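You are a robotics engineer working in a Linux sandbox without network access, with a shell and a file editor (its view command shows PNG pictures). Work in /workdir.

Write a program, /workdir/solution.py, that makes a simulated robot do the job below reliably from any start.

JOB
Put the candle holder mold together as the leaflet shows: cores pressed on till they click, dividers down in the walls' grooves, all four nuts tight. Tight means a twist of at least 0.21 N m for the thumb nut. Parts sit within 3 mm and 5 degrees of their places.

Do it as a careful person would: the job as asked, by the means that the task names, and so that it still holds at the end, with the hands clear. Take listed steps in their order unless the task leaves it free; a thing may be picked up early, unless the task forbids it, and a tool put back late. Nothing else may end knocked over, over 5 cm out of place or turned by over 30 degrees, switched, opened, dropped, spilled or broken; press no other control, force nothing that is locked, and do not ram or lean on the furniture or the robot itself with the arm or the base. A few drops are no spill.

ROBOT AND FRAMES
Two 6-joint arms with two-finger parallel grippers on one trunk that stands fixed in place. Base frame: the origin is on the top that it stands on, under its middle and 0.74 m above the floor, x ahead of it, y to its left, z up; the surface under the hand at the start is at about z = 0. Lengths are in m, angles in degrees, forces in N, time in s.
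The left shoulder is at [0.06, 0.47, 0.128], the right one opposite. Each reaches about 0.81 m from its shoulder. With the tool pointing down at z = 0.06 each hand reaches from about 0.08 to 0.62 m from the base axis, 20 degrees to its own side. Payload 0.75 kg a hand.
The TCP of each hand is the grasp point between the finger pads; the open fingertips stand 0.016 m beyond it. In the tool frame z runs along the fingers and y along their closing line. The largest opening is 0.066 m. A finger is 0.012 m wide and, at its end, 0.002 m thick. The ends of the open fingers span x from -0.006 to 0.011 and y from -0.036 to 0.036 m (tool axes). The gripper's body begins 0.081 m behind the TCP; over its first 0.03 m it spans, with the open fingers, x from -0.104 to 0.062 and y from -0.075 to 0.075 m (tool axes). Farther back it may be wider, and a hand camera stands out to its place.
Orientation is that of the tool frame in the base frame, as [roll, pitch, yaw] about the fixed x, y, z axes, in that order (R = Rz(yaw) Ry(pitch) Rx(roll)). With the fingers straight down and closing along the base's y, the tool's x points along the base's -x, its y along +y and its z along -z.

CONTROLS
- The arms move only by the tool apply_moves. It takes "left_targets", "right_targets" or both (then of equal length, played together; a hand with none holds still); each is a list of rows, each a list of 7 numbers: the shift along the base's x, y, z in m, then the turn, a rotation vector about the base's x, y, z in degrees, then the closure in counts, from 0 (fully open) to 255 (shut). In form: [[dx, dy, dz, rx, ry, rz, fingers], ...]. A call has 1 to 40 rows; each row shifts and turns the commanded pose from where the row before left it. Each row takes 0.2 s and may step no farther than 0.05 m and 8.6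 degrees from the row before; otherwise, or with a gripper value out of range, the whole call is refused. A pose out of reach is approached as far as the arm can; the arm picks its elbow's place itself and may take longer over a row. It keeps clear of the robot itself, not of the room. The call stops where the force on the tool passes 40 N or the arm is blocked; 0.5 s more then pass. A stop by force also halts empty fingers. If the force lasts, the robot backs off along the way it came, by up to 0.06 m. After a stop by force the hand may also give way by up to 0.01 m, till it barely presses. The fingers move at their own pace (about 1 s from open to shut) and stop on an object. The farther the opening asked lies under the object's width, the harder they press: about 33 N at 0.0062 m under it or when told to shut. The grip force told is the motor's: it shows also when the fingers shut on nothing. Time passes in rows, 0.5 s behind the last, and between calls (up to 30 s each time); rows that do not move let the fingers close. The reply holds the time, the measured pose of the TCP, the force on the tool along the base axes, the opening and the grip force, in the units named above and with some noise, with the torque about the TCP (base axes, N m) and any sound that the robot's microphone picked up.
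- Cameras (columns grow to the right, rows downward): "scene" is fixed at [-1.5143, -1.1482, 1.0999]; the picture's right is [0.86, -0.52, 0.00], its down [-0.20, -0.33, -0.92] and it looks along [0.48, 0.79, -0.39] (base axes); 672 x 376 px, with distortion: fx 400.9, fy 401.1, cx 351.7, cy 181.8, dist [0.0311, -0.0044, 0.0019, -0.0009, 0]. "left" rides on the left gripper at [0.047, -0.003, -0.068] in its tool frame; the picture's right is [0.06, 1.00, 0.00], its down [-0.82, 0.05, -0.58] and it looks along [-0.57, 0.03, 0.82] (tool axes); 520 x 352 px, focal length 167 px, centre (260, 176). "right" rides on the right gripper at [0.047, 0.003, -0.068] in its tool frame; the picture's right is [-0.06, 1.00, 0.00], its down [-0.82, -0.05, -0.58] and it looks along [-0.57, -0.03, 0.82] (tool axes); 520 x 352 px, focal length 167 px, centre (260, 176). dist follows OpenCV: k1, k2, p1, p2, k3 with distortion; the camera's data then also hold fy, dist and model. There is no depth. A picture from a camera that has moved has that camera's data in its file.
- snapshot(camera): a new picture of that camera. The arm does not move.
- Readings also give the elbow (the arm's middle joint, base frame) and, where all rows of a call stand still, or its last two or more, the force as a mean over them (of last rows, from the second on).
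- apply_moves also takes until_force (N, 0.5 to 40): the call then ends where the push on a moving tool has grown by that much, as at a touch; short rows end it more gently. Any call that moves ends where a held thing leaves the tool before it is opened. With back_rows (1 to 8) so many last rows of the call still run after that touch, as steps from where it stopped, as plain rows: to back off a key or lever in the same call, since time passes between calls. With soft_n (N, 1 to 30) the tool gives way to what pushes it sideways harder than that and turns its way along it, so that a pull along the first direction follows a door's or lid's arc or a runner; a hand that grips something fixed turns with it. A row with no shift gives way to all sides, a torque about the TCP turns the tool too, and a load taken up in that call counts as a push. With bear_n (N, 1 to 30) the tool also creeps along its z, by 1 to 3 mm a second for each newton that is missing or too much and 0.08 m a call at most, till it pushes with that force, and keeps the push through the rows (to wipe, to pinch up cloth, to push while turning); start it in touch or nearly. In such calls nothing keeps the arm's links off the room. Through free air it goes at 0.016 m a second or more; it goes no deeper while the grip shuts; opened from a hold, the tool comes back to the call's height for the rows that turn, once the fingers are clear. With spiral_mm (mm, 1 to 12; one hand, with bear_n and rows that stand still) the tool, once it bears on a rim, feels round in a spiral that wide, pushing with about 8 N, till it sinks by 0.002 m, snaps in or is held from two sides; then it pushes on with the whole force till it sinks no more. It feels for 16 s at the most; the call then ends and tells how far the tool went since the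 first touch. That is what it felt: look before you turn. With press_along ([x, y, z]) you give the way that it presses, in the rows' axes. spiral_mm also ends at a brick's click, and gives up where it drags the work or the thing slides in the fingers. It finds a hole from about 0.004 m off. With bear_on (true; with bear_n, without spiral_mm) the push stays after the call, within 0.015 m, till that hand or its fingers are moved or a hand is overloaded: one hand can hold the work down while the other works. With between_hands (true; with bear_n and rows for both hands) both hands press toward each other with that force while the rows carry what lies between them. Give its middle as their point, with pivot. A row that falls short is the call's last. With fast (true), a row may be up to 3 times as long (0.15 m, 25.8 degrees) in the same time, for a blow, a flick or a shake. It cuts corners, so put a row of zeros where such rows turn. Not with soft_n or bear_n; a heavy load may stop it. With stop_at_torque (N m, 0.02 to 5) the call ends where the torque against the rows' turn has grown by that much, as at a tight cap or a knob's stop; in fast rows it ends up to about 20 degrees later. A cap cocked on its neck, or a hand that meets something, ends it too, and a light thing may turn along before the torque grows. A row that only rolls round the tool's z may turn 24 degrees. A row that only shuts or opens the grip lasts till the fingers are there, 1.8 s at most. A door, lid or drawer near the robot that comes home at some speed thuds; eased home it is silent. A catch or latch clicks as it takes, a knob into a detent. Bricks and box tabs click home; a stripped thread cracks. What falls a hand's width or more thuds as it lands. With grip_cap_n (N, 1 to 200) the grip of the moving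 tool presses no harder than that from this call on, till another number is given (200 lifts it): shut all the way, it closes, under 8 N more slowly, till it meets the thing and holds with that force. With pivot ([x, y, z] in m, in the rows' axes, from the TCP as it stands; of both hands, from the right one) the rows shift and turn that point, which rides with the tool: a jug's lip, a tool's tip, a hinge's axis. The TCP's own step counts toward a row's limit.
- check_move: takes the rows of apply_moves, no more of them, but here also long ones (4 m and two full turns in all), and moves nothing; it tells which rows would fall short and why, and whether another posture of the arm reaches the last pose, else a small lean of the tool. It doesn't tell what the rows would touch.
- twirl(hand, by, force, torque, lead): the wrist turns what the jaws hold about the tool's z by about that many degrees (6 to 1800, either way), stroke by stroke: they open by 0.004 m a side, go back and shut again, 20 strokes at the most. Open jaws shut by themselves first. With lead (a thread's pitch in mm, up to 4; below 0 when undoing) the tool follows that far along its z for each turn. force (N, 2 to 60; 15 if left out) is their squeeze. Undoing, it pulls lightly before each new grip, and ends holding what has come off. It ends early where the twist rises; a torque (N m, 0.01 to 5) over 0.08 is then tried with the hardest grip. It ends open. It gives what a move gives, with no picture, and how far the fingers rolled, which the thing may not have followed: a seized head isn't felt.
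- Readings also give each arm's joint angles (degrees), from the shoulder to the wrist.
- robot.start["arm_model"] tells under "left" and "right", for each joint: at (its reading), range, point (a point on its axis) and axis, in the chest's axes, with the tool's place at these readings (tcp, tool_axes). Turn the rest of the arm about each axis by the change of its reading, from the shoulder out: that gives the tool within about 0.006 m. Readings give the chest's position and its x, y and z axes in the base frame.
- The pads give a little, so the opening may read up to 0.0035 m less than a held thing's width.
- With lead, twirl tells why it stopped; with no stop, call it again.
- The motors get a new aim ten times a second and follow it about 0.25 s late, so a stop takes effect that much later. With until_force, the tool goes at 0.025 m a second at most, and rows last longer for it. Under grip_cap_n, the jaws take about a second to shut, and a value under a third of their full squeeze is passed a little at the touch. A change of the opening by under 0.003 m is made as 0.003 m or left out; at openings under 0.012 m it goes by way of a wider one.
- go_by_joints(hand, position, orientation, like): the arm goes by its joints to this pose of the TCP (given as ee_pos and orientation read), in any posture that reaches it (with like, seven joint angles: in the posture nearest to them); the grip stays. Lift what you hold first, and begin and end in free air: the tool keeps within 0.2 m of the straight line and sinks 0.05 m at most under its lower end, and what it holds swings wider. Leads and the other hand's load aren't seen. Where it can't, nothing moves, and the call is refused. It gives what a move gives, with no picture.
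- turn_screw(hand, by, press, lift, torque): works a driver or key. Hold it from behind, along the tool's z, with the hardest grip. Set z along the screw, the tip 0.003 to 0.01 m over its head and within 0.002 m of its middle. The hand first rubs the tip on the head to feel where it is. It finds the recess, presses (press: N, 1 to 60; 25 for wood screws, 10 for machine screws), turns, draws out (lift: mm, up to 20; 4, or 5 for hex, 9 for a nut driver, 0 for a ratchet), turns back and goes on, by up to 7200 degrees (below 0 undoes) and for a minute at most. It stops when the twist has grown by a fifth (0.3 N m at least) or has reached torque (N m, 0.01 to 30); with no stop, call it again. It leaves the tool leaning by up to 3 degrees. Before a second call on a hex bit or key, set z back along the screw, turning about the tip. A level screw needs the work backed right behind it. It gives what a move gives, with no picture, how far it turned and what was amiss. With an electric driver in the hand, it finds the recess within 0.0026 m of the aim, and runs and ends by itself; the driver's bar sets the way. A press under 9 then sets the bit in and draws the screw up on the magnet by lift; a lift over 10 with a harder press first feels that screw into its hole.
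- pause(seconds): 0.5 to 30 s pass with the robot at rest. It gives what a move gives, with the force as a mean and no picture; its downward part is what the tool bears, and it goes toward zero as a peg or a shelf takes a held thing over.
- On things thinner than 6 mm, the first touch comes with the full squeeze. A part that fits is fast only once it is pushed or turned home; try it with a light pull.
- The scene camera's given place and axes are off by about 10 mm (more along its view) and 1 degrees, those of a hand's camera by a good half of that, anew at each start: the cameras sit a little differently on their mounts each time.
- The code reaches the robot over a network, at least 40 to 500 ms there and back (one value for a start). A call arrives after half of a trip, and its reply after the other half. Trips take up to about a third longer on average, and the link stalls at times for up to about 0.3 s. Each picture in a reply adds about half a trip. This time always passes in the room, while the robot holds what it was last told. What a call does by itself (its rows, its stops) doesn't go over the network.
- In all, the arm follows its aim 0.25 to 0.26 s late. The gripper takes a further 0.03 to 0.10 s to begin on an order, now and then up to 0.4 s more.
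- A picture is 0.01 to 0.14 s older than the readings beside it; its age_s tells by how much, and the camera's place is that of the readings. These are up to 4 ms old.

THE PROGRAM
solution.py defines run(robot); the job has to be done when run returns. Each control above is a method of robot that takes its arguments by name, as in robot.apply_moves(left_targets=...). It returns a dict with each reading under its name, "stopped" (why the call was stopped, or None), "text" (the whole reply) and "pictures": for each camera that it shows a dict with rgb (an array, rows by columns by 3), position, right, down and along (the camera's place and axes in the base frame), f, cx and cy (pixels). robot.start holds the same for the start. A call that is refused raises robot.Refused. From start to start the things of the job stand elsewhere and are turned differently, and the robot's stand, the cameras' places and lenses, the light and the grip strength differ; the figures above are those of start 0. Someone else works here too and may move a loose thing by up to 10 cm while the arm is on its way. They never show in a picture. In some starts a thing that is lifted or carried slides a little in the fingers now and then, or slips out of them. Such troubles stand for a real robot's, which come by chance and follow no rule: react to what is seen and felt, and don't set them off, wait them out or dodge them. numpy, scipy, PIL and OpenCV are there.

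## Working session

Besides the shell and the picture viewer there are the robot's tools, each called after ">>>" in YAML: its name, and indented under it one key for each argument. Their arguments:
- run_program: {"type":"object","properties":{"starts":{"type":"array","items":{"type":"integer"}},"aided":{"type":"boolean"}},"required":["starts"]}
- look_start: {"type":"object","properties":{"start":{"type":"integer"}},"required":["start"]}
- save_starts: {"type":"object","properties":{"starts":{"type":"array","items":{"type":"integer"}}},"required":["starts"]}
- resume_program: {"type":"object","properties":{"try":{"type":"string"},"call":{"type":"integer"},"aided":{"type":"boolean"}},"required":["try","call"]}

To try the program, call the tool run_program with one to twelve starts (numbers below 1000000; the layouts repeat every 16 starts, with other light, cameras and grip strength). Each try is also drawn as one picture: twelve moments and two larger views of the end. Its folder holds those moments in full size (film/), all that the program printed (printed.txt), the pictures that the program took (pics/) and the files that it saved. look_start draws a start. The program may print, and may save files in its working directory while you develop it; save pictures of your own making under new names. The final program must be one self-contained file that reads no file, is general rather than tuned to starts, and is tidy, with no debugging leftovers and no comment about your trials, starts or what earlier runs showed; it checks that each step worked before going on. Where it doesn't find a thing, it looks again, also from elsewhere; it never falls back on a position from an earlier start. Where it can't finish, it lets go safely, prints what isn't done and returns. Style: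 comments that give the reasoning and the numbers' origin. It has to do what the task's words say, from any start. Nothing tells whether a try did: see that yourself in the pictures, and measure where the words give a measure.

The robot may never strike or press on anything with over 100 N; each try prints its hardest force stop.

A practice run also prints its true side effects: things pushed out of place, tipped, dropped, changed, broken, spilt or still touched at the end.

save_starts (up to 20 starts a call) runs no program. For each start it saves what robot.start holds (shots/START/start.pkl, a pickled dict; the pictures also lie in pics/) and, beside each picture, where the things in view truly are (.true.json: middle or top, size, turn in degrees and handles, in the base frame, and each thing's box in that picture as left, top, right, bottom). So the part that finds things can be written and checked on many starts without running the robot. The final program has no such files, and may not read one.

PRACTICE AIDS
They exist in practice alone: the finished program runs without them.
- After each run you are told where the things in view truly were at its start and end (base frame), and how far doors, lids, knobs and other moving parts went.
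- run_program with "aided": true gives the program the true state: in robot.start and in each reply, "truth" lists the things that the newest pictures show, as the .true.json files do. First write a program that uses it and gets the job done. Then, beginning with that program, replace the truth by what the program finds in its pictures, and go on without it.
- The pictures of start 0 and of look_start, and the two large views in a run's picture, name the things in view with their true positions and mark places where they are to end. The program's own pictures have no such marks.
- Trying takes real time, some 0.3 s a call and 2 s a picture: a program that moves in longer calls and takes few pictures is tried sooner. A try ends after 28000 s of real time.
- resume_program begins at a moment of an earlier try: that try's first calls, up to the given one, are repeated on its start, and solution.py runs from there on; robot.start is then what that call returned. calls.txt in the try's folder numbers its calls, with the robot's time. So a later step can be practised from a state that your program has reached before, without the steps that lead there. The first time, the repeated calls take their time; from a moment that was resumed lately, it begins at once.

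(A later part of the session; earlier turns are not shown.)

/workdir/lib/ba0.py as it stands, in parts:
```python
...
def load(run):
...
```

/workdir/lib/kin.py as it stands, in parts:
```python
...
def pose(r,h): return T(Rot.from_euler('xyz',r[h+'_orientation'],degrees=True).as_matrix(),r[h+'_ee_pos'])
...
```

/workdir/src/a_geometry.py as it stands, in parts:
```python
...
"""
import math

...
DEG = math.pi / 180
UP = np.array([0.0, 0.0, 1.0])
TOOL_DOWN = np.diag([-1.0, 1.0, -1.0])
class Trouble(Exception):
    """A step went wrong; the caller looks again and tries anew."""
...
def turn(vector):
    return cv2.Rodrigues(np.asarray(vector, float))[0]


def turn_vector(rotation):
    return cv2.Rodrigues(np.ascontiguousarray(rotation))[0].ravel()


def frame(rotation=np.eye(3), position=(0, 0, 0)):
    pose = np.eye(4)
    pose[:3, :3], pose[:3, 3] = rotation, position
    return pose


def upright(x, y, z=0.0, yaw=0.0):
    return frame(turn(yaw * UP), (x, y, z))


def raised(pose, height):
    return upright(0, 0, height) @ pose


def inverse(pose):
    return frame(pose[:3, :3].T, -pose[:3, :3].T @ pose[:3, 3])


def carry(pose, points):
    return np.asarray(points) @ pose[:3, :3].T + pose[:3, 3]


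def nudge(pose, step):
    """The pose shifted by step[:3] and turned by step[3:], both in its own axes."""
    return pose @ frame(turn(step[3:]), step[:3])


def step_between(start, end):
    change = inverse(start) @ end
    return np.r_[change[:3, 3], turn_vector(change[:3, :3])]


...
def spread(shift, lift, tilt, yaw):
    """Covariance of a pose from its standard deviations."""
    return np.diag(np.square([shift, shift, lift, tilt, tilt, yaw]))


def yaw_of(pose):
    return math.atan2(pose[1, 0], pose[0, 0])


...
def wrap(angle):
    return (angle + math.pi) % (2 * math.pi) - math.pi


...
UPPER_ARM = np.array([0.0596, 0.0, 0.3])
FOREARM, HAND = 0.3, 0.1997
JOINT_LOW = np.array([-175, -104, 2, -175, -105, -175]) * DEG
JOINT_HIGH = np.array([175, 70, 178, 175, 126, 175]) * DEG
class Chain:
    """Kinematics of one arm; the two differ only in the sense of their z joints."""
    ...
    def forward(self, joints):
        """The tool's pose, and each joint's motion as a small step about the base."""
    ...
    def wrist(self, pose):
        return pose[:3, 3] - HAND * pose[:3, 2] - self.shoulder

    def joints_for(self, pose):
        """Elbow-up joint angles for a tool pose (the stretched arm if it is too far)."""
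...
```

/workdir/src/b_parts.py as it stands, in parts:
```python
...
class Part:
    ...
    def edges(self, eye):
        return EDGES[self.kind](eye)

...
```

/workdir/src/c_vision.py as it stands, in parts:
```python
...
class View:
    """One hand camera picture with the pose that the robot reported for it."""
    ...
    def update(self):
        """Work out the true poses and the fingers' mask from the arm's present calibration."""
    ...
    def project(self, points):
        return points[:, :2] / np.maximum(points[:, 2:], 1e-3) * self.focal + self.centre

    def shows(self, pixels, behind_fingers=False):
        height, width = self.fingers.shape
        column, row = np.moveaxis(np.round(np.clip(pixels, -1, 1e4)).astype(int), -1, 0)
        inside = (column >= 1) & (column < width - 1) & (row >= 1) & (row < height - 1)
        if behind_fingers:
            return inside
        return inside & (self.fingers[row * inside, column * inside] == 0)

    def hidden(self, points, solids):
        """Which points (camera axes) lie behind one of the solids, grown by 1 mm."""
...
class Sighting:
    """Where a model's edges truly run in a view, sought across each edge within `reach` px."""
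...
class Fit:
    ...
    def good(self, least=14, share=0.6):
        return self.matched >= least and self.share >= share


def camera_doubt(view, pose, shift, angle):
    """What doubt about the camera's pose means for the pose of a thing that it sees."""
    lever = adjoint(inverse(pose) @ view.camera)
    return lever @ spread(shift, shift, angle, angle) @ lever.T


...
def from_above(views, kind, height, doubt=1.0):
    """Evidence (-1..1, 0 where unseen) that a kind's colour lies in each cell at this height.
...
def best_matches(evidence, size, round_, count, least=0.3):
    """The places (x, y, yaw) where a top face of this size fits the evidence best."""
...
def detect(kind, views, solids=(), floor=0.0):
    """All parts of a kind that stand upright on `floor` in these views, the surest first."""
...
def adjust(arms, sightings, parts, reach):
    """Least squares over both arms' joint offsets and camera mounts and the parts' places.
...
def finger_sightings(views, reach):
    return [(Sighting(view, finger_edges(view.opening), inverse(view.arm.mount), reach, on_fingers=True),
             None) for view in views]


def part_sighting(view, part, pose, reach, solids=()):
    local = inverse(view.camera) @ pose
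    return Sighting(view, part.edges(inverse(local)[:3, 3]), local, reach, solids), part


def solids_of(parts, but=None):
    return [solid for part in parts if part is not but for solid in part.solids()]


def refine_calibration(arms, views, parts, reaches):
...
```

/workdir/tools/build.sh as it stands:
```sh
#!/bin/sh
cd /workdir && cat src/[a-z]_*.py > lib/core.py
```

```bash
cd /workdir; tools/build.sh; cat > tools/sag.py <<'EOF'
import sys,pickle; sys.path.insert(0,'/workdir/lib')
import numpy as np, core as c, kin
from scipy.optimize import least_squares
np.set_printoptions(precision=2,suppress=True,linewidth=200)
for run in ('004_start0','004_start1','004_start12'):
    log=pickle.load(open(f'runs/{run}/log.pkl','rb'))
    for h in ('left','right'):
        ch=c.Chain(h); cmd=kin.pose(log[0][2],h); D=[]; e=[]
        for n,kw,r in log[1:]:
            if h+'_targets' in kw:
                path=[cmd]
                for row in kw[h+'_targets']:
                    if np.any(row[:6]): cmd=c.frame(c.turn(np.radians(row[3:6]))@cmd[:3,:3],cmd[:3,3]+row[:3]); path.append(cmd)
                q=ch.joints_for(kin.pose(r,h)); e.append(np.degrees(q)-np.array(r[h+'_joint angles'])[[0,1,3,4,5,6]])
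                sl=np.zeros(6); d=np.radians([.4,.8,.6,.2,.2,.1]); Q=[ch.joints_for(p) for p in path]
                for a,b in zip(Q,Q[1:]): sl=np.clip(sl+b-a,-d,d)
                if abs(q[5])<2.9 and np.linalg.norm(ch.wrist(cmd))<.59: D.append((cmd,q,sl/d))
        def grav(q):
            T,S=ch.forward(q); w=ch.wrist(T); el=c.turn([0,q[1],0])@c.UPPER_ARM; r=np.hypot(*w[:2])
            return el[0],r
        def res(x,full=False):
            out=[]
            for cmd,q,s in D:
                qc=ch.joints_for(c.frame(cmd[:3,:3]@c.turn(x[3:6]),cmd[:3,3]+x[:3])); el,r=grav(q)
                sag=np.array([0,x[6]*r+x[7]*el,x[8]*(r-el),0,x[9],0])
                out.append(np.degrees(c.wrap(qc-q))-sag-x[10:16]*s)
            return np.array(out) if full else np.concatenate(out)
        s=least_squares(res,np.zeros(16),loss='soft_l1',f_scale=.1,x_scale='jac'); x=s.x
        print(run,h,len(D),'p0',x[:3]*1e3,np.degrees(x[3:6]),'sag',x[6:10],'play',x[10:],'res',res(x,1).std(0),'ik',abs(np.array(e)).max())
EOF
python tools/sag.py
```

```text
004_start0 left 24 p0 [1.87 0.11 7.68] [-0.15 -1.06  0.09] sag [-0.74 -4.02 -3.23  0.26] play [0.29 0.79 0.57 0.1  0.19 0.32] res [0.26 0.23 0.37 0.16 0.24 0.31] ik 0.1942524037270914
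004_start0 right 23 p0 [0.35 0.39 5.04] [-0.29 -0.86  0.13] sag [-1.09 -2.82 -2.42  0.03] play [0.19 0.6  0.54 0.18 0.07 0.3 ] res [0.14 0.25 0.29 0.14 0.25 0.18] ik 0.21033168713796613
004_start1 left 24 p0 [ 1.18 -0.46  6.17] [-0.   -1.26 -0.15] sag [-0.81 -3.85 -2.28  0.01] play [0.1  0.73 0.5  0.19 0.09 0.25] res [0.25 0.14 0.31 0.19 0.19 0.31] ik 0.19259268121446382
004_start1 right 22 p0 [-1.23 -0.76  3.33] [-0.57 -0.68  0.  ] sag [-2.17 -0.23 -1.51 -0.01] play [0.26 0.59 0.45 0.13 0.17 0.23] res [0.1  0.14 0.24 0.15 0.23 0.17] ik 0.157730873205864
004_start12 left 24 p0 [-0.58  1.75  8.01] [-0.11 -1.03 -0.13] sag [-2.47 -0.32 -1.94  0.11] play [0.28 0.65 0.55 0.13 0.13 0.35] res [0.12 0.16 0.15 0.17 0.16 0.22] ik 0.1572294704704973
004_start12 right 23 p0 [0.16 0.14 7.98] [-0.51 -0.91 -0.04] sag [-1.48 -2.14 -2.98  0.22] play [0.18 0.77 0.5  0.18 0.16 0.35] res [0.12 0.23 0.37 0.15 0.23 0.16] ik 0.18523369122441125
```

```bash
cd /workdir/src && cat > d_arm.py <<'EOF'


# ------------------------------------------------------------------------- the arms

# Friction lets each joint trail its command by this much either way before it moves.
PLAY = np.array([0.28, 0.72, 0.54, 0.16, 0.15, 0.25]) * DEG
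CREEP_TIME = 15.0    # s; within that play a joint creeps toward its command
ROW_TIME = 0.2
# The longest distance from shoulder to wrist is 0.606 m; sag and play need the rest.
WRIST_REACH = 0.594


def lean_and_yaw(rotation):
    """Split a tool's orientation into its lean from straight down and its turn about z."""
    axis = np.cross(-UP, rotation[:, 2])
    sine = np.linalg.norm(axis)
    lean = axis / (sine + 1e-12) * math.atan2(sine, -rotation[2, 2])
    return lean, yaw_of(turn(-lean) @ rotation @ TOOL_DOWN)


def tool_pose(position, yaw, pitch=0.0):
    """The tool with its camera looking toward `yaw`, the fingers pitched that way by `pitch`."""
    return frame(turn(yaw * UP) @ turn([0, -pitch, 0]) @ TOOL_DOWN, position)


def pose_in(reply, side):
    roll, pitch, yaw = np.radians(reply[side + "_orientation"])
    return frame(turn(yaw * UP) @ turn([0, pitch, 0]) @ turn([roll, 0, 0]), reply[side + "_ee_pos"])


class Arm(Chain):
    """One arm with its camera.  Poses outside this class are true ones, not readings."""

    def __init__(self, robot, side):
        super().__init__(side)
        self.robot, self.side = robot, side
        self.offsets, self.slack, self.closure = np.zeros(6), np.zeros(6), 0
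        self.balance, self.mask_margin, self.pairs = np.ones(3), 16, []
        self.note(robot.start)
        self.nominal_mount = self.mount = np.eye(4)
        self.shift = np.zeros(3)
        self.pairs.append((self.reading, View(self, robot.start["pictures"][side], 0).reported))
        self.relate_camera()
        self.mount = self.nominal_mount

    def note(self, reply):
        self.reply, self.reading = reply, pose_in(reply, self.side)
        self.joints = self.joints_for(self.reading)
        self.opening = reply[self.side + "_gripper_width"]
        self.force = np.array(reply[self.side + "_force"])
        return reply

    @property
    def tool(self):
        return self.forward(self.joints + self.offsets)[0]

    def relate_camera(self):
        """The reported camera rides on the reported tool, plus a small fixed shift in the base."""
        slopes = np.concatenate([np.c_[tool[:3, :3], np.eye(3)] for tool, _ in self.pairs]
                                + [np.c_[np.zeros((3, 3)), 0.2 * np.eye(3)]])
        spans = np.concatenate([camera[:3, 3] - tool[:3, 3] for tool, camera in self.pairs] + [np.zeros(3)])
        place, self.shift = np.split(np.linalg.lstsq(slopes, spans, rcond=None)[0], 2)
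        rotation = np.mean([tool[:3, :3].T @ camera[:3, :3] for tool, camera in self.pairs], axis=0)
        self.nominal_mount = frame(turn(turn_vector(rotation)), place)

    def reading_behind(self, camera):
        return upright(*-self.shift) @ camera @ inverse(self.nominal_mount)

    def look(self):
        view = View(self, self.robot.snapshot(camera=self.side)["pictures"][self.side], self.opening)
        self.pairs.append((self.reading, view.reported))
        return view

    def call(self, control, **arguments):
        return self.note(getattr(self.robot, control)(**arguments))

    def reaches(self, pose, roll_margin=12 * DEG):
        joints = self.joints_for(pose) - self.offsets
        margin = np.r_[[4 * DEG] * 5, roll_margin]
        return (np.all(joints > JOINT_LOW + margin) and np.all(joints < JOINT_HIGH - margin)
                and joints[4] > 20 * DEG and np.linalg.norm(self.wrist(pose)) < WRIST_REACH)

    def path(self, goal, step):
        """Poses on a straight line to the goal; the hand turns the way that its last joint allows."""
        start = self.tool
        (lean, yaw), (end_lean, end_yaw) = lean_and_yaw(start[:3, :3]), lean_and_yaw(goal[:3, :3])
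        change = self.sense * (self.joints_for(goal) - self.joints - self.offsets)
        rough = change[0] - change[5]
        swing = rough + wrap(end_yaw - yaw - rough)
        shift = goal[:3, 3] - start[:3, 3]
        angle = math.hypot(swing, np.linalg.norm(end_lean - lean))
        count = math.ceil(max(np.linalg.norm(shift) / step, angle / (6 * DEG), 1))
        # Rows at both ends are shorter, which spares a held part the jolt.
        shares = np.cumsum([0.5] + [1] * (count - 1) + [0.5]) / count if count > 1 else [1.0]
        return [frame(turn(lean + s * (end_lean - lean)) @ turn((yaw + s * swing) * UP) @ TOOL_DOWN,
                      start[:3, 3] + s * shift) for s in shares]

    def aim(self, joints, slack):
        """The commanded pose that holds these joint readings against gravity and friction."""
        elbow = UPPER_ARM[0] * math.cos(joints[1]) + UPPER_ARM[2] * math.sin(joints[1])
        forearm = FOREARM * math.sin(joints[1] + joints[2])
        # Degrees of sag per m of lever, fitted to commands and readings.
        sag = np.array([0, 1.5 * forearm + 4.0 * elbow, 2.4 * forearm, 0, 0, 0]) * DEG
        return self.forward(joints - sag + slack)[0]

    def send(self, aims, **options):
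        """Play the steps between commanded poses as rows."""
        rows = [[*(b[:3, 3] - a[:3, 3]), *(turn_vector(b[:3, :3] @ a[:3, :3].T) / DEG), self.closure]
                for a, b in zip(aims, aims[1:])]
        for first in range(0, len(rows), 40):
            batch = np.array(rows[first:first + 40]).tolist()
            if self.call("apply_moves", **{self.side + "_targets": batch}, **options)["stopped"]:
                break
        return self.reply

    def move(self, *goals, step=0.03, dwell=2, relax=True, **options):
        """Go straight to the goals in turn, leading each joint by its play.

        With `relax` the lead is taken back at the end, so that the arm does not creep on."""
        start, old_slack = self.joints, self.slack
        track = [start]
        for goal in goals:
            track += [self.joints_for(pose) - self.offsets for pose in self.path(goal, step)]
            self.joints = track[-1]
        self.joints = start
        # A way too short to break a joint loose is crept instead, in the time of the dwell.
        creep = 1 / -math.expm1(-(dwell + len(track)) * ROW_TIME / CREEP_TIME) - 1
        aims, slack, lead = [self.aim(start, old_slack)], old_slack, np.zeros(6)
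        for before, joints in zip(track, track[1:]):
            lead = np.clip(lead + min(creep, 8) * (joints - before), -PLAY, PLAY)
            aims.append(self.aim(joints, lead))
        slack = np.zeros(6) if relax else lead
        aims += [aims[-1]] * dwell + ([self.aim(track[-1], slack)] if relax else [])
        reply = self.send(aims, **options)
        # A joint that hardly moved still owes what it fell short by.
        stuck = np.abs(self.joints - start) < 0.25 * DEG
        self.slack = np.clip(slack + stuck * (track[-1] - self.joints), -PLAY, PLAY)
        if reply["stopped"]:
            self.slack = np.zeros(6)
        return reply

    def error(self, goal, point=(0, 0, 0)):
        """How far a point of the tool is from where it would be at the goal pose."""
        return carry(goal, point) - carry(self.tool, point)

    def set_opening(self, opening, **options):
        self.closure = int(round(255 * (1 - np.clip(opening / FULL_OPENING, 0, 1))))
        return self.send([np.eye(4)] * 2, **options)
EOF
cat > e_survey.py <<'EOF'


# -------------------------------------------------------------------------- survey

# Tool places (x, |y|, pitch) at 0.24 m height from which each arm sees its half of the table.
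SURVEY = ((0.26, 0.38, 0), (0.42, 0.37, 14), (0.42, 0.17, 14), (0.29, 0.13, 0), (0.16, 0.21, -4))
SURVEY_HEIGHT = 0.24
# Hand turn against the arm's direction, height and pitch for the calibration pictures.
CALIBRATION = ((-120, 0.21, 0), (-60, 0.15, -12), (0, 0.14, 12), (55, 0.22, 10), (120, 0.16, -6))


def park_pose(arm):
    return tool_pose((0.24, -0.42 * arm.sense, SURVEY_HEIGHT), 0)


def survey(arm):
    views = []
    for x, y, pitch in SURVEY:
        arm.move(tool_pose((x, -y * arm.sense, SURVEY_HEIGHT), 0, pitch * DEG), step=0.04)
        views.append(arm.look())
    return views


def balance_colours(arm, views):
    """Scale the channels so that the brown paper on the table has its standard colour."""
    pixels = np.concatenate([view.raw[:140:2, ::2].reshape(-1, 3) for view in views]) + 1.0
    red, green, blue = pixels.T
    paper = (red > green) & (red < 1.35 * green) & (blue > 0.6 * green) & (blue < 0.9 * green)
    arm.balance = TABLE_COLOUR / np.median(pixels[paper & (green > 70)], axis=0)


def find_mount(arm, views):
    """Place the camera on the hand by the fingers' edges, which are the same in every picture."""
    blend = copy.copy(views[0])
    blend.raw = np.percentile([view.raw for view in views], 75, axis=0)
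    for reach in (28, 16, 8, 4, 2):
        adjust([arm], finger_sightings([blend], reach), [], reach)
    arm.mask_margin = 3
    for view in views:
        view.update()


def calibration_views(arm, plate):
    """Look at the plate with the hand turned all ways: that tells each joint's offset apart."""
    views, toward = [], plate.pose[:3, 3] - arm.shoulder
    for roll, height, pitch in CALIBRATION:
        yaw = math.atan2(toward[1], toward[0]) + arm.sense * roll * DEG
        pose = tool_pose((0, 0, height), yaw, pitch * DEG)
        ray = pose[:3, :3] @ [-0.3, 0, 1]   # the middle of the picture's free part
        eye = carry(pose, arm.mount[:3, 3])
        pose[:2, 3] = plate.pose[:2, 3] - (eye - ray * eye[2] / ray[2])[:2]
        pose[0, 3] = np.clip(pose[0, 3], 0.2, 0.36)   # clear of the mast and of the leaflet
        while not arm.reaches(raised(pose, 0.02), 0) and abs(pose[1, 3]) < 0.3:
            pose[1, 3] -= 0.01 * arm.sense
        arm.move(pose, step=0.04)
        views.append(arm.look())
    return views


def rough_plate(views):
    matches = best_matches(from_above(views, "plate", PLATE_TOP), SIZE["plate"], False, 1, 0.2)
    if not matches:
        raise Trouble("the base plate is not in sight")
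    x, y, yaw = matches[0]
    return Part("plate", upright(x, y, 0, yaw))


def calibrate_on_plate(arms, views, plate):
    """Match the plate in each view by itself, from coarse to fine; returns the views that agree."""
    for shift, angle, reaches in ((0.015, 4 * DEG, (26, 14, 7, 3)), (0.008, 2 * DEG, (14, 7, 3)),
                                  (0.003, 0.5 * DEG, (5, 3))):
        sightings = finger_sightings(views, 3)
        for view in views:
            fit = Fit(plate, [view], plate.pose, camera_doubt(view, plate.pose, shift, angle), reaches)
            if fit.good(60, 0.7):
                sightings.append(part_sighting(view, plate, fit.pose, 2))
        for reach in (24, 3):
            adjust(arms, sightings, [plate], reach)
        for view in views:
            view.update()
    return [sighting.view for sighting, part in sightings if part]
EOF
sed -i 's/^import math$/import copy\nimport math/' a_geometry.py
cat > /workdir/lib/dev.py <<'EOF'
import pickle, time, numpy as np, cv2, os
import core as c
np.set_printoptions(precision=2,suppress=True,linewidth=200)
class Logged:
    """logs every call"""
    def __init__(s,robot):
        s._r=robot; s.start=robot.start; s.Refused=robot.Refused; s.log=[('start',{},robot.start)]; s.truth={}; s.f=open('log.txt','w'); s.t0=time.time()
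        s.lf=open('log.pkl','wb'); pickle.dump(s.log[0],s.lf); s.n=0
    def say(s,*a): print(f'[{s.n}]',*a,file=s.f,flush=True)
    def __getattr__(s,name):
        def f(**kw):
            r=getattr(s._r,name)(**kw); s.n+=1; pickle.dump((name,kw,r),s.lf); s.lf.flush(); s.last=r
            if 'truth' in r: s.truth=r['truth']
            extra=[l for l in r.get('text','').split('\n') if not l.startswith(('left_','right_','chest','time_s','taken','left joints','right joints'))]
            if extra or r.get('stopped'): s.say('   <',name,r.get('stopped'),extra)
            return r
        return f
def load(run):
    f=open(run+'/log.pkl','rb'); L=[]
    while True:
        try: x=pickle.load(f)
        except EOFError: return L
        if isinstance(x,list): return x
        L.append(x)
class Replay:
    Refused=RuntimeError
    def __init__(s,run): s.log=load(run); s.start=s.log[0][2]; s.n=0; s.truth=s.start.get('truth')
    def say(s,*a): print(f'[{s.n}]',*a)
    def __getattr__(s,name):
        def f(**kw):
            s.n+=1; n,k,r=s.log[s.n]; assert n==name,(s.n,n,name)
            if 'truth' in r: s.truth=r['truth']
            return r
        return f
KIND={'mold base plate':'plate','grooved mold wall':'wall','mold divider':'divider','round mold core':'core','thumb nut':'nut'}
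def draw(view,parts,k=2,mask=True,reach=None):
    im=cv2.resize(np.uint8(np.clip(view.raw,0,255))[:,:,::-1],None,fx=k,fy=k,interpolation=cv2.INTER_CUBIC)
    if mask:
        cs,_=cv2.findContours(cv2.resize(view.fingers,None,fx=k,fy=k,interpolation=cv2.INTER_NEAREST),cv2.RETR_LIST,cv2.CHAIN_APPROX_SIMPLE); cv2.drawContours(im,cs,-1,(0,200,255),1)
    def dots(U,col):
        for u in U:
            if abs(u).max()<2000: cv2.circle(im,tuple(np.round(((u+.5)*k-.5)*16).astype(int)),16,col,-1,cv2.LINE_AA,4)
    for p in parts:
        L=c.inverse(view.camera)@p.pose; E=p.edges(c.inverse(L)[:3,3]); X=c.carry(L,E[:,:3]); U=view.project(X); ok=(X[:,2]>.02)&view.shows(U)&~view.hidden(X,c.solids_of(parts,p))
        dots(U[ok],(0,255,0))
        if reach: dots(c.Sighting(view,E,L,reach,c.solids_of(parts,p)).pixels,(0,0,255))
    return im
def grid(ims,cols,path='/workdir/tmp/a.png'):
    ims=list(ims)
    while len(ims)%cols: ims.append(np.zeros_like(ims[0]))
    cv2.imwrite(path,np.vstack([np.hstack(ims[i:i+cols]) for i in range(0,len(ims),cols)]))
EOF
cat > /workdir/solution.py <<'EOF'
import sys; sys.path.insert(0,'/workdir/lib')
from core import *
import dev
def run(robot):
    R=dev.Logged(robot); arms=[Arm(R,s) for s in('left','right')]; views={}
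    for a in arms: a.move(park_pose(a),step=.04)
    for a in arms:
        views[a]=survey(a); a.move(park_pose(a),step=.04); balance_colours(a,views[a]); find_mount(a,views[a])
    plate=rough_plate(views[arms[0]]+views[arms[1]])
    for a in arms:
        views[a]+=calibration_views(a,plate); a.move(park_pose(a),step=.04)
EOF
cd /workdir; tools/build.sh; python -c "
import sys; sys.path.insert(0,'lib'); import core"
```

```text
(no output)
```

>>> run_program:
  starts: [8,13]
  aided: true

```text
start 8: the program ran to its end; ended at 88 s after 46 calls; force stops 0; side effects: none; picture: runs/008_start8/film.png
truly, at the start (base frame, m): mold base plate middle [0.19, 0.069, 0.038], turned -90.0 degrees; grooved mold wall middle [0.458, 0.238, 0.02], turned 0.0 degrees; grooved mold wall middle [0.251, 0.317, 0.02], turned -166.0 degrees; mold divider middle [0.221, -0.205, 0.026], turned -90.0 degrees; mold divider middle [0.257, -0.205, 0.026], turned -90.0 degrees; mold divider middle [0.293, -0.205, 0.026], turned -90.0 degrees; mold divider middle [0.329, -0.205, 0.026], turned -90.0 degrees; round mold core middle [0.376, -0.015, 0.009], turned -74.0 degrees; round mold core middle [0.145, -0.174, 0.009], turned 143.0 degrees; round mold core middle [0.378, 0.052, 0.009], turned -79.0 degrees; thumb nut middle [0.36, -0.116, 0.007], turned 68.0 degrees; thumb nut middle [0.384, -0.253, 0.007], turned -163.0 degrees; thumb nut middle [0.325, -0.296, 0.007], turned 44.0 degrees; thumb nut middle [0.401, -0.171, 0.007], turned -120.0 degrees; leaflet middle [0.569, -0.021, 0.133], turned -94.0 degrees; large mixing cup middle [0.57, -0.44, 0.054], turned 131.0 degrees
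truly, at the end (base frame, m): mold base plate middle [0.19, 0.069, 0.038], turned -90.0 degrees; grooved mold wall middle [0.458, 0.238, 0.02], turned 0.0 degrees; grooved mold wall middle [0.251, 0.317, 0.02], turned -166.0 degrees; mold divider middle [0.221, -0.205, 0.026], turned -90.0 degrees; mold divider middle [0.257, -0.205, 0.026], turned -90.0 degrees; mold divider middle [0.293, -0.205, 0.026], turned -90.0 degrees; mold divider middle [0.329, -0.205, 0.026], turned -90.0 degrees; round mold core middle [0.376, -0.015, 0.009], turned -74.0 degrees; round mold core middle [0.145, -0.174, 0.009], turned 143.0 degrees; round mold core middle [0.378, 0.052, 0.009], turned -79.0 degrees; thumb nut middle [0.36, -0.116, 0.007], turned 68.0 degrees; thumb nut middle [0.384, -0.253, 0.007], turned -163.0 degrees; thumb nut middle [0.325, -0.296, 0.007], turned 44.0 degrees; thumb nut middle [0.401, -0.171, 0.007], turned -120.0 degrees; poured mosaic piece middle [0.21, 0.504, 0.008], turned -120.0 degrees; poured mosaic piece middle [0.316, 0.506, 0.008], turned -75.0 degrees

start 13: the program ran to its end; ended at 92 s after 46 calls; force stops 0; side effects: none; picture: runs/008_start13/film.png
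truly, at the start (base frame, m): mold base plate middle [0.229, -0.04, 0.038], turned -136.0 degrees; grooved mold wall middle [0.283, 0.155, 0.02], turned 0.0 degrees; grooved mold wall middle [0.291, 0.277, 0.02], turned -170.0 degrees; mold divider middle [0.271, -0.255, 0.026], turned -90.0 degrees; mold divider middle [0.307, -0.255, 0.026], turned -90.0 degrees; mold divider middle [0.343, -0.255, 0.026], turned -90.0 degrees; mold divider middle [0.379, -0.255, 0.026], turned -90.0 degrees; round mold core middle [0.418, 0.364, 0.009], turned 5.0 degrees; round mold core middle [0.487, -0.129, 0.009], turned -101.0 degrees; round mold core middle [0.47, 0.022, 0.009], turned -107.0 degrees; thumb nut middle [0.495, -0.232, 0.007], turned 122.0 degrees; thumb nut middle [0.427, -0.267, 0.007], turned -125.0 degrees; thumb nut middle [0.251, -0.395, 0.007], turned -71.0 degrees; thumb nut middle [0.506, -0.297, 0.007], turned 148.0 degrees; leaflet middle [0.634, -0.02, 0.133], turned -90.0 degrees; large mixing cup middle [0.62, -0.49, 0.054], turned 131.0 degrees
truly, at the end (base frame, m): mold base plate middle [0.229, -0.04, 0.038], turned -136.0 degrees; grooved mold wall middle [0.283, 0.155, 0.02], turned 0.0 degrees; grooved mold wall middle [0.291, 0.277, 0.02], turned -170.0 degrees; mold divider middle [0.271, -0.255, 0.026], turned -90.0 degrees; mold divider middle [0.307, -0.255, 0.026], turned -90.0 degrees; mold divider middle [0.379, -0.255, 0.026], turned -90.0 degrees; round mold core middle [0.418, 0.364, 0.009], turned 5.0 degrees; round mold core middle [0.487, -0.129, 0.009], turned -101.0 degrees; thumb nut middle [0.495, -0.232, 0.007], turned 122.0 degrees; thumb nut middle [0.427, -0.267, 0.007], turned -125.0 degrees; thumb nut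 middle [0.251, -0.395, 0.007], turned -71.0 degrees; thumb nut middle [0.506, -0.297, 0.007], turned 148.0 degrees; poured mosaic piece middle [0.26, 0.454, 0.008], turned -120.0 degrees; poured mosaic piece middle [0.366, 0.456, 0.008], turned -75.0 degrees; poured mosaic piece middle [0.26, 0.555, 0.008], turned -20.0 degrees; poured mosaic piece middle [0.367, 0.557, 0.008], turned -50.0 degrees
```

```bash
cd /workdir; cat > tools/t_cal.py <<'EOF'
import sys,time; sys.path.insert(0,'/workdir/lib')
from core import *
import dev,pickle
def cal(run,verbose=True):
    R=dev.Replay(run); arms=[Arm(R,s) for s in('left','right')]; views={}; t=time.time()
    for a in arms: a.move(park_pose(a),step=.04)
    for a in arms:
        views[a]=survey(a); a.move(park_pose(a),step=.04); balance_colours(a,views[a]); find_mount(a,views[a]); print(a.side,a.balance,a.mount[:3,3]*1e3)
    plate=rough_plate(views[arms[0]]+views[arms[1]]); print('rough',plate.pose[:2,3]*1e3,yaw_of(plate.pose)/DEG,time.time()-t)
    for a in arms:
        views[a]+=calibration_views(a,plate); a.move(park_pose(a),step=.04)
        off=step_between(a.nominal_mount,a.mount); a.relate_camera(); a.mount=nudge(a.nominal_mount,off); print(a.shift*1e3,a.nominal_mount[:3,3]*1e3)
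    V=views[arms[0]]+views[arms[1]]
    for v in V: v.update()
    good=calibrate_on_plate(arms,V,plate); print('good',[int(v in good) for v in V],time.time()-t)
    def show():
        for a in arms: print(a.side,a.offsets/DEG,a.mount[:3,3]*1e3,step_between(a.nominal_mount,a.mount)[3:]/DEG)
    show(); parts=[plate]
    for kind in('wall','core','nut','divider'):
        f=detect(kind,V,solids_of(parts),RACK_FLOOR*(kind=='divider')); parts+=f[:COUNT[kind]]; print(kind,len(f),round(time.time()-t,1))
    for p in parts: p.pose=upright(*p.pose[:2,3],RACK_FLOOR*(p.kind=='divider'),yaw_of(p.pose))
    refine_calibration(arms,V,parts,(3,2)); show(); print(time.time()-t)
    tr={}
    for n,k,r in R.log:
        for x in r.get('truth',[]): tr[x['name'],tuple(x['centre'])]=x
    for p in parts:
        x=min([x for x in tr.values() if dev.KIND.get(x['name'])==p.kind],key=lambda x:np.hypot(*(x['centre'][:2]-p.pose[:2,3])))
        f=Fit(p,V,p.pose,spread(1e-5,1e-5,1e-5,1e-5),(2,),solids_of(parts,p))
        print(p.kind,p.pose[:2,3].round(3)*1e3,(p.pose[:2,3]-x['centre'][:2])*1e3,'' if p.kind in ROUND else round(wrap(yaw_of(p.pose)-x['yaw']*DEG)/DEG,1),f.matched,round(f.share,2))
    return arms,V,parts
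if __name__=='__main__':
    arms,V,parts=cal(sys.argv[1])
    dev.grid([dev.draw(v,parts,1) for v in V],4)
EOF
python tools/t_cal.py runs/008_start8
```

```text
left [1.04 1.01 0.94] [ 45.07  -3.75 -59.2 ]
right [0.77 0.81 0.82] [ 47.14   4.17 -70.7 ]
rough [204.  76.] 90.0 1.4981212615966797
[-0.2  -1.07  0.15] [ 47.02  -2.81 -68.63]
[-1.05 -0.36  0.07] [ 47.11   2.84 -68.66]
good [1, 0, 0, 1, 1, 1, 1, 1, 1, 1, 0, 0, 0, 1, 1, 1, 1, 1, 1, 1] 2.7154576778411865
left [-0.58 -0.29  0.16  2.19 -0.26 -0.4 ] [ 45.08  -3.48 -59.26] [-0.81  0.4   0.33]
right [-0.53  0.16  0.12  0.8   0.38 -5.33] [ 47.25   3.86 -70.66] [-0.3   0.34  0.46]
wall 2 5.0
core 3 6.3
nut 4 8.0
divider 4 10.7
left [-0.62 -0.35  0.27  2.28 -0.31 -0.43] [ 45.02  -3.45 -59.24] [-0.78  0.38  0.33]
right [-0.51  0.01  0.25  0.86  0.28 -5.18] [ 47.2    3.81 -70.6 ] [-0.28  0.37  0.45]
13.663438081741333
plate [190.  68.] [ 0.15 -0.68] 180.0 1733 0.94
wall [459. 235.] [ 0.74 -2.56] -0.4 1206 0.89
wall [251. 315.] [ 0.11 -2.21] 0.3 905 0.89
core [375. -17.] [-0.85 -1.6 ]  458 0.93
core [378.  50.] [-0.15 -1.59]  411 0.9
core [ 145. -174.] [-0.4   0.18]  281 0.79
nut [ 359. -118.] [-0.74 -1.94]  358 0.84
nut [ 400. -173.] [-1.38 -2.04]  369 0.84
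nut [ 383. -255.] [-1.17 -1.79]  258 0.82
nut [ 323. -298.] [-1.65 -1.51]  217 0.89
divider [ 328. -206.] [-0.98 -1.43] 179.8 378 0.96
divider [ 256. -206.] [-1.05 -1.03] 179.8 468 0.95
divider [ 292. -206.] [-1.03 -1.21] 179.8 473 0.97
divider [ 220. -206.] [-1.06 -0.87] 179.8 424 0.93
```

View /workdir/tmp/a.png

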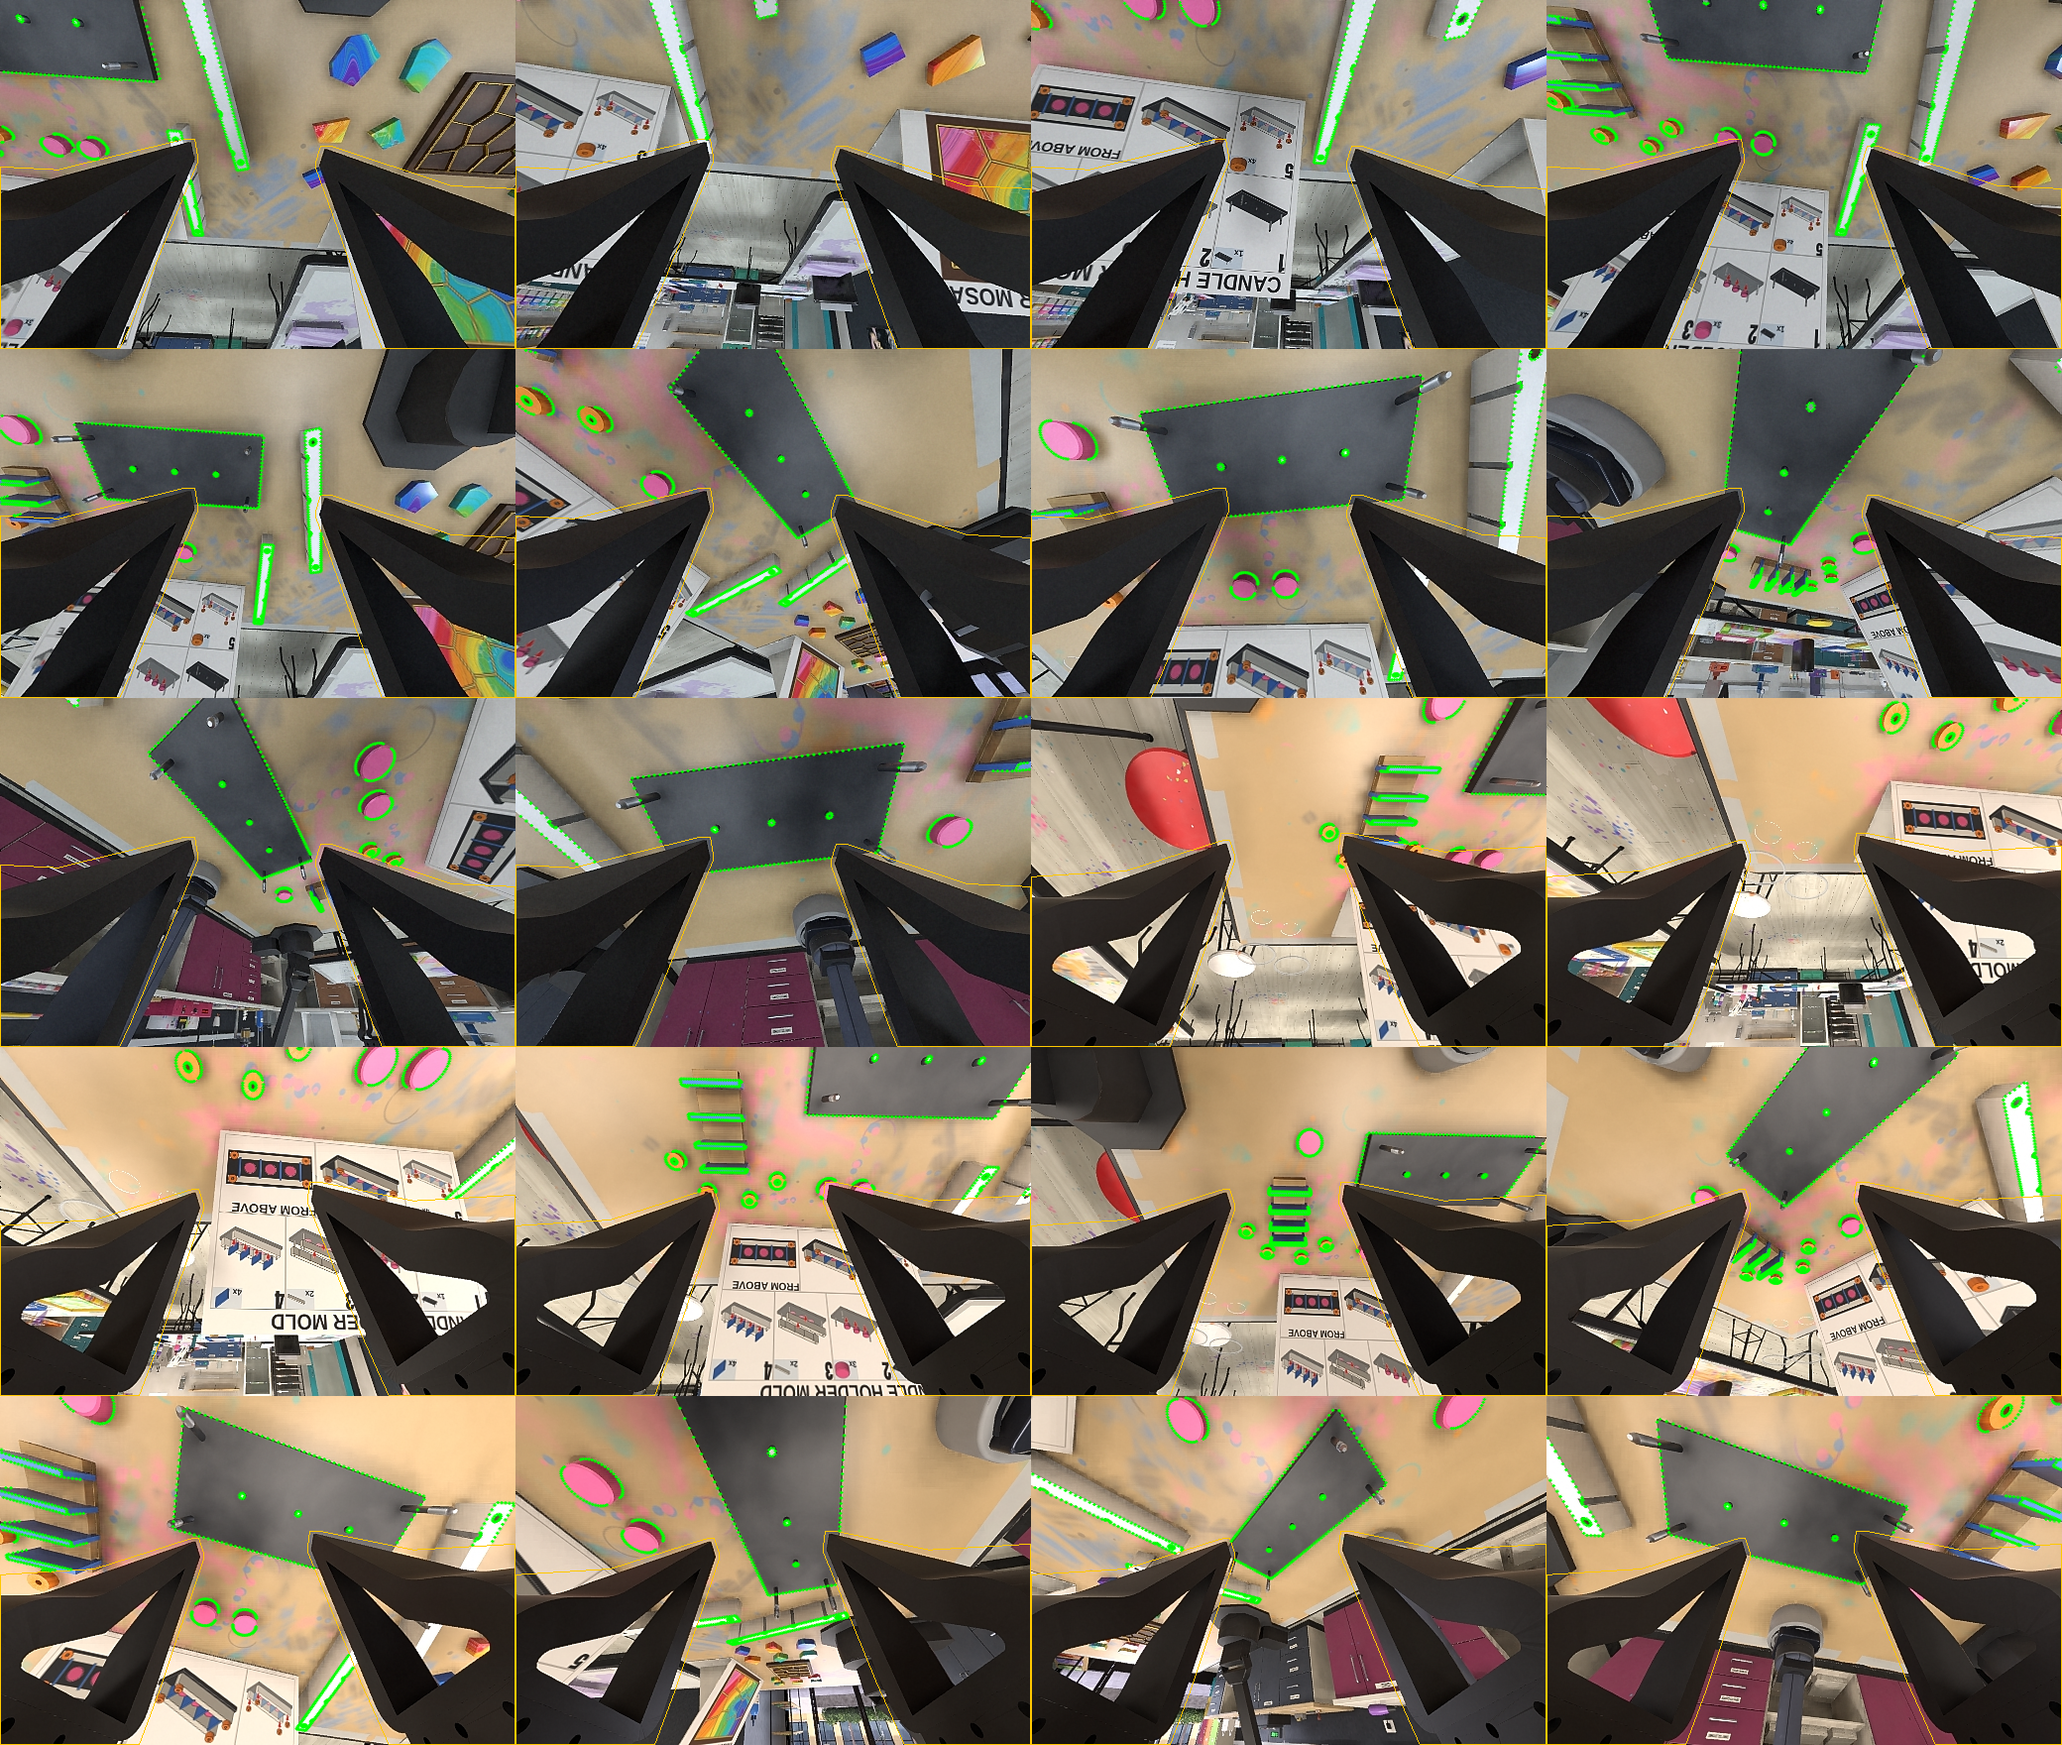

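```bash
cd /workdir; cp tmp/a.png tmp/a8.png; python - <<'EOF'
import sys; sys.path.insert(0,'tools')
import t_cal
t_cal.cal('runs/008_start13')
EOF
```

```text
left [0.85 0.84 0.83] [ 44.78   2.56 -66.88]
right [0.84 0.87 0.87] [ 42.45   3.37 -73.47]
rough [240. -40.] 48.0 2.9599950313568115
[ 0.81 -0.51  0.47] [ 47.14  -2.72 -68.3 ]
[ 0.   -0.89 -0.2 ] [ 48.32   2.79 -67.98]
good [0, 0, 0, 1, 1, 1, 1, 1, 1, 1, 1, 0, 0, 1, 1, 1, 1, 1, 1, 1] 4.158074140548706
left [ 0.16  0.06  0.37 -0.16 -0.96 -2.2 ] [ 44.92   2.74 -66.88] [-0.93  0.66  0.11]
right [-1.17 -0.17 -0.09  2.75  0.41  1.1 ] [ 42.41   3.12 -73.63] [ 0.12 -0.08 -0.06]
wall 2 6.2
core 3 7.2
nut 4 8.7
divider 4 10.7
left [ 0.18  0.32 -0.14 -0.06 -0.49 -1.99] [ 44.91   2.81 -66.9 ] [-0.93  0.61  0.11]
right [-1.19 -0.42  0.26  2.94  0.06  0.99] [ 42.33   3.21 -73.45] [ 0.13 -0.13 -0.06]
12.882822275161743
plate [230. -39.] [0.59 0.92] 179.9 1592 0.86
wall [284. 156.] [0.94 0.77] 0.3 1222 0.91
wall [293. 278.] [1.82 0.5 ] -0.4 803 0.9
core [ 489. -128.] [1.61 0.8 ]  391 0.85
core [471.  24.] [1.21 1.51]  398 0.78
core [420. 365.] [1.92 0.64]  137 0.59
nut [ 251. -394.] [-0.23  0.66]  133 0.67
nut [ 509. -297.] [ 2.73 -0.33]  237 0.56
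nut [ 428. -266.] [0.76 0.59]  208 0.62
nut [ 497. -231.] [1.59 0.82]  243 0.51
divider [ 308. -254.] [0.65 1.36] 179.8 368 0.93
divider [ 344. -254.] [0.74 1.15] -179.7 270 0.95
divider [ 272. -254.] [0.59 1.29] 179.8 460 0.9
divider [ 379. -254.] [0.41 1.04] -180.0 400 0.95
```

```bash
cd /workdir; cat > tools/zoom.py <<'EOF'
import sys; sys.path.insert(0,'/workdir/lib')
from core import *
import dev
def zoom(v,p,parts,k=6,r=26,reach=2,ry=None):
    L=inverse(v.camera)@p.pose; u=v.project(carry(L,[[0,0,p.size[2]*.6]]))[0]; ry=ry or r
    if L[2,3]<.02 or not v.shows(u[None])[0]: return None
    x0,y0=int(u[0])-r,int(u[1])-ry
    im=cv2.warpAffine(np.uint8(v.raw[:,:,::-1]),np.float32([[k,0,(.5-x0)*k-.5],[0,k,(.5-y0)*k-.5]]),(2*r*k,2*ry*k),flags=cv2.INTER_CUBIC)
    E=p.edges(inverse(L)[:3,3]); U=v.project(carry(L,E[:,:3])); S=Sighting(v,E,L,reach,solids_of(parts,p))
    for W,col in((U,(0,255,0)),(S.pixels,(255,0,0))):
        for w in W:
            if abs(w).max()<2000: cv2.circle(im,tuple(np.round(((w-[x0,y0]+.5)*k-.5)*16).astype(int)),20,col,-1,cv2.LINE_AA,4)
    return im
if __name__=='__main__':
    import t_cal,io,contextlib
    with contextlib.redirect_stdout(io.StringIO()): arms,V,parts=t_cal.cal(sys.argv[1])
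    ims=[]
    for kind in sys.argv[2:]:
        c=sorted([(np.linalg.norm(v.camera[:3,3]-p.pose[:3,3]),i,j) for i,v in enumerate(V) for j,p in enumerate(parts) if p.kind==kind])
        z=[x for x in (zoom(V[i],parts[j],parts) for d,i,j in c[:40]) if x is not None]; ims+=z[:10]
    dev.grid(ims,5)
EOF
python tools/zoom.py runs/008_start13 nut core
```

```text
(no output)
```

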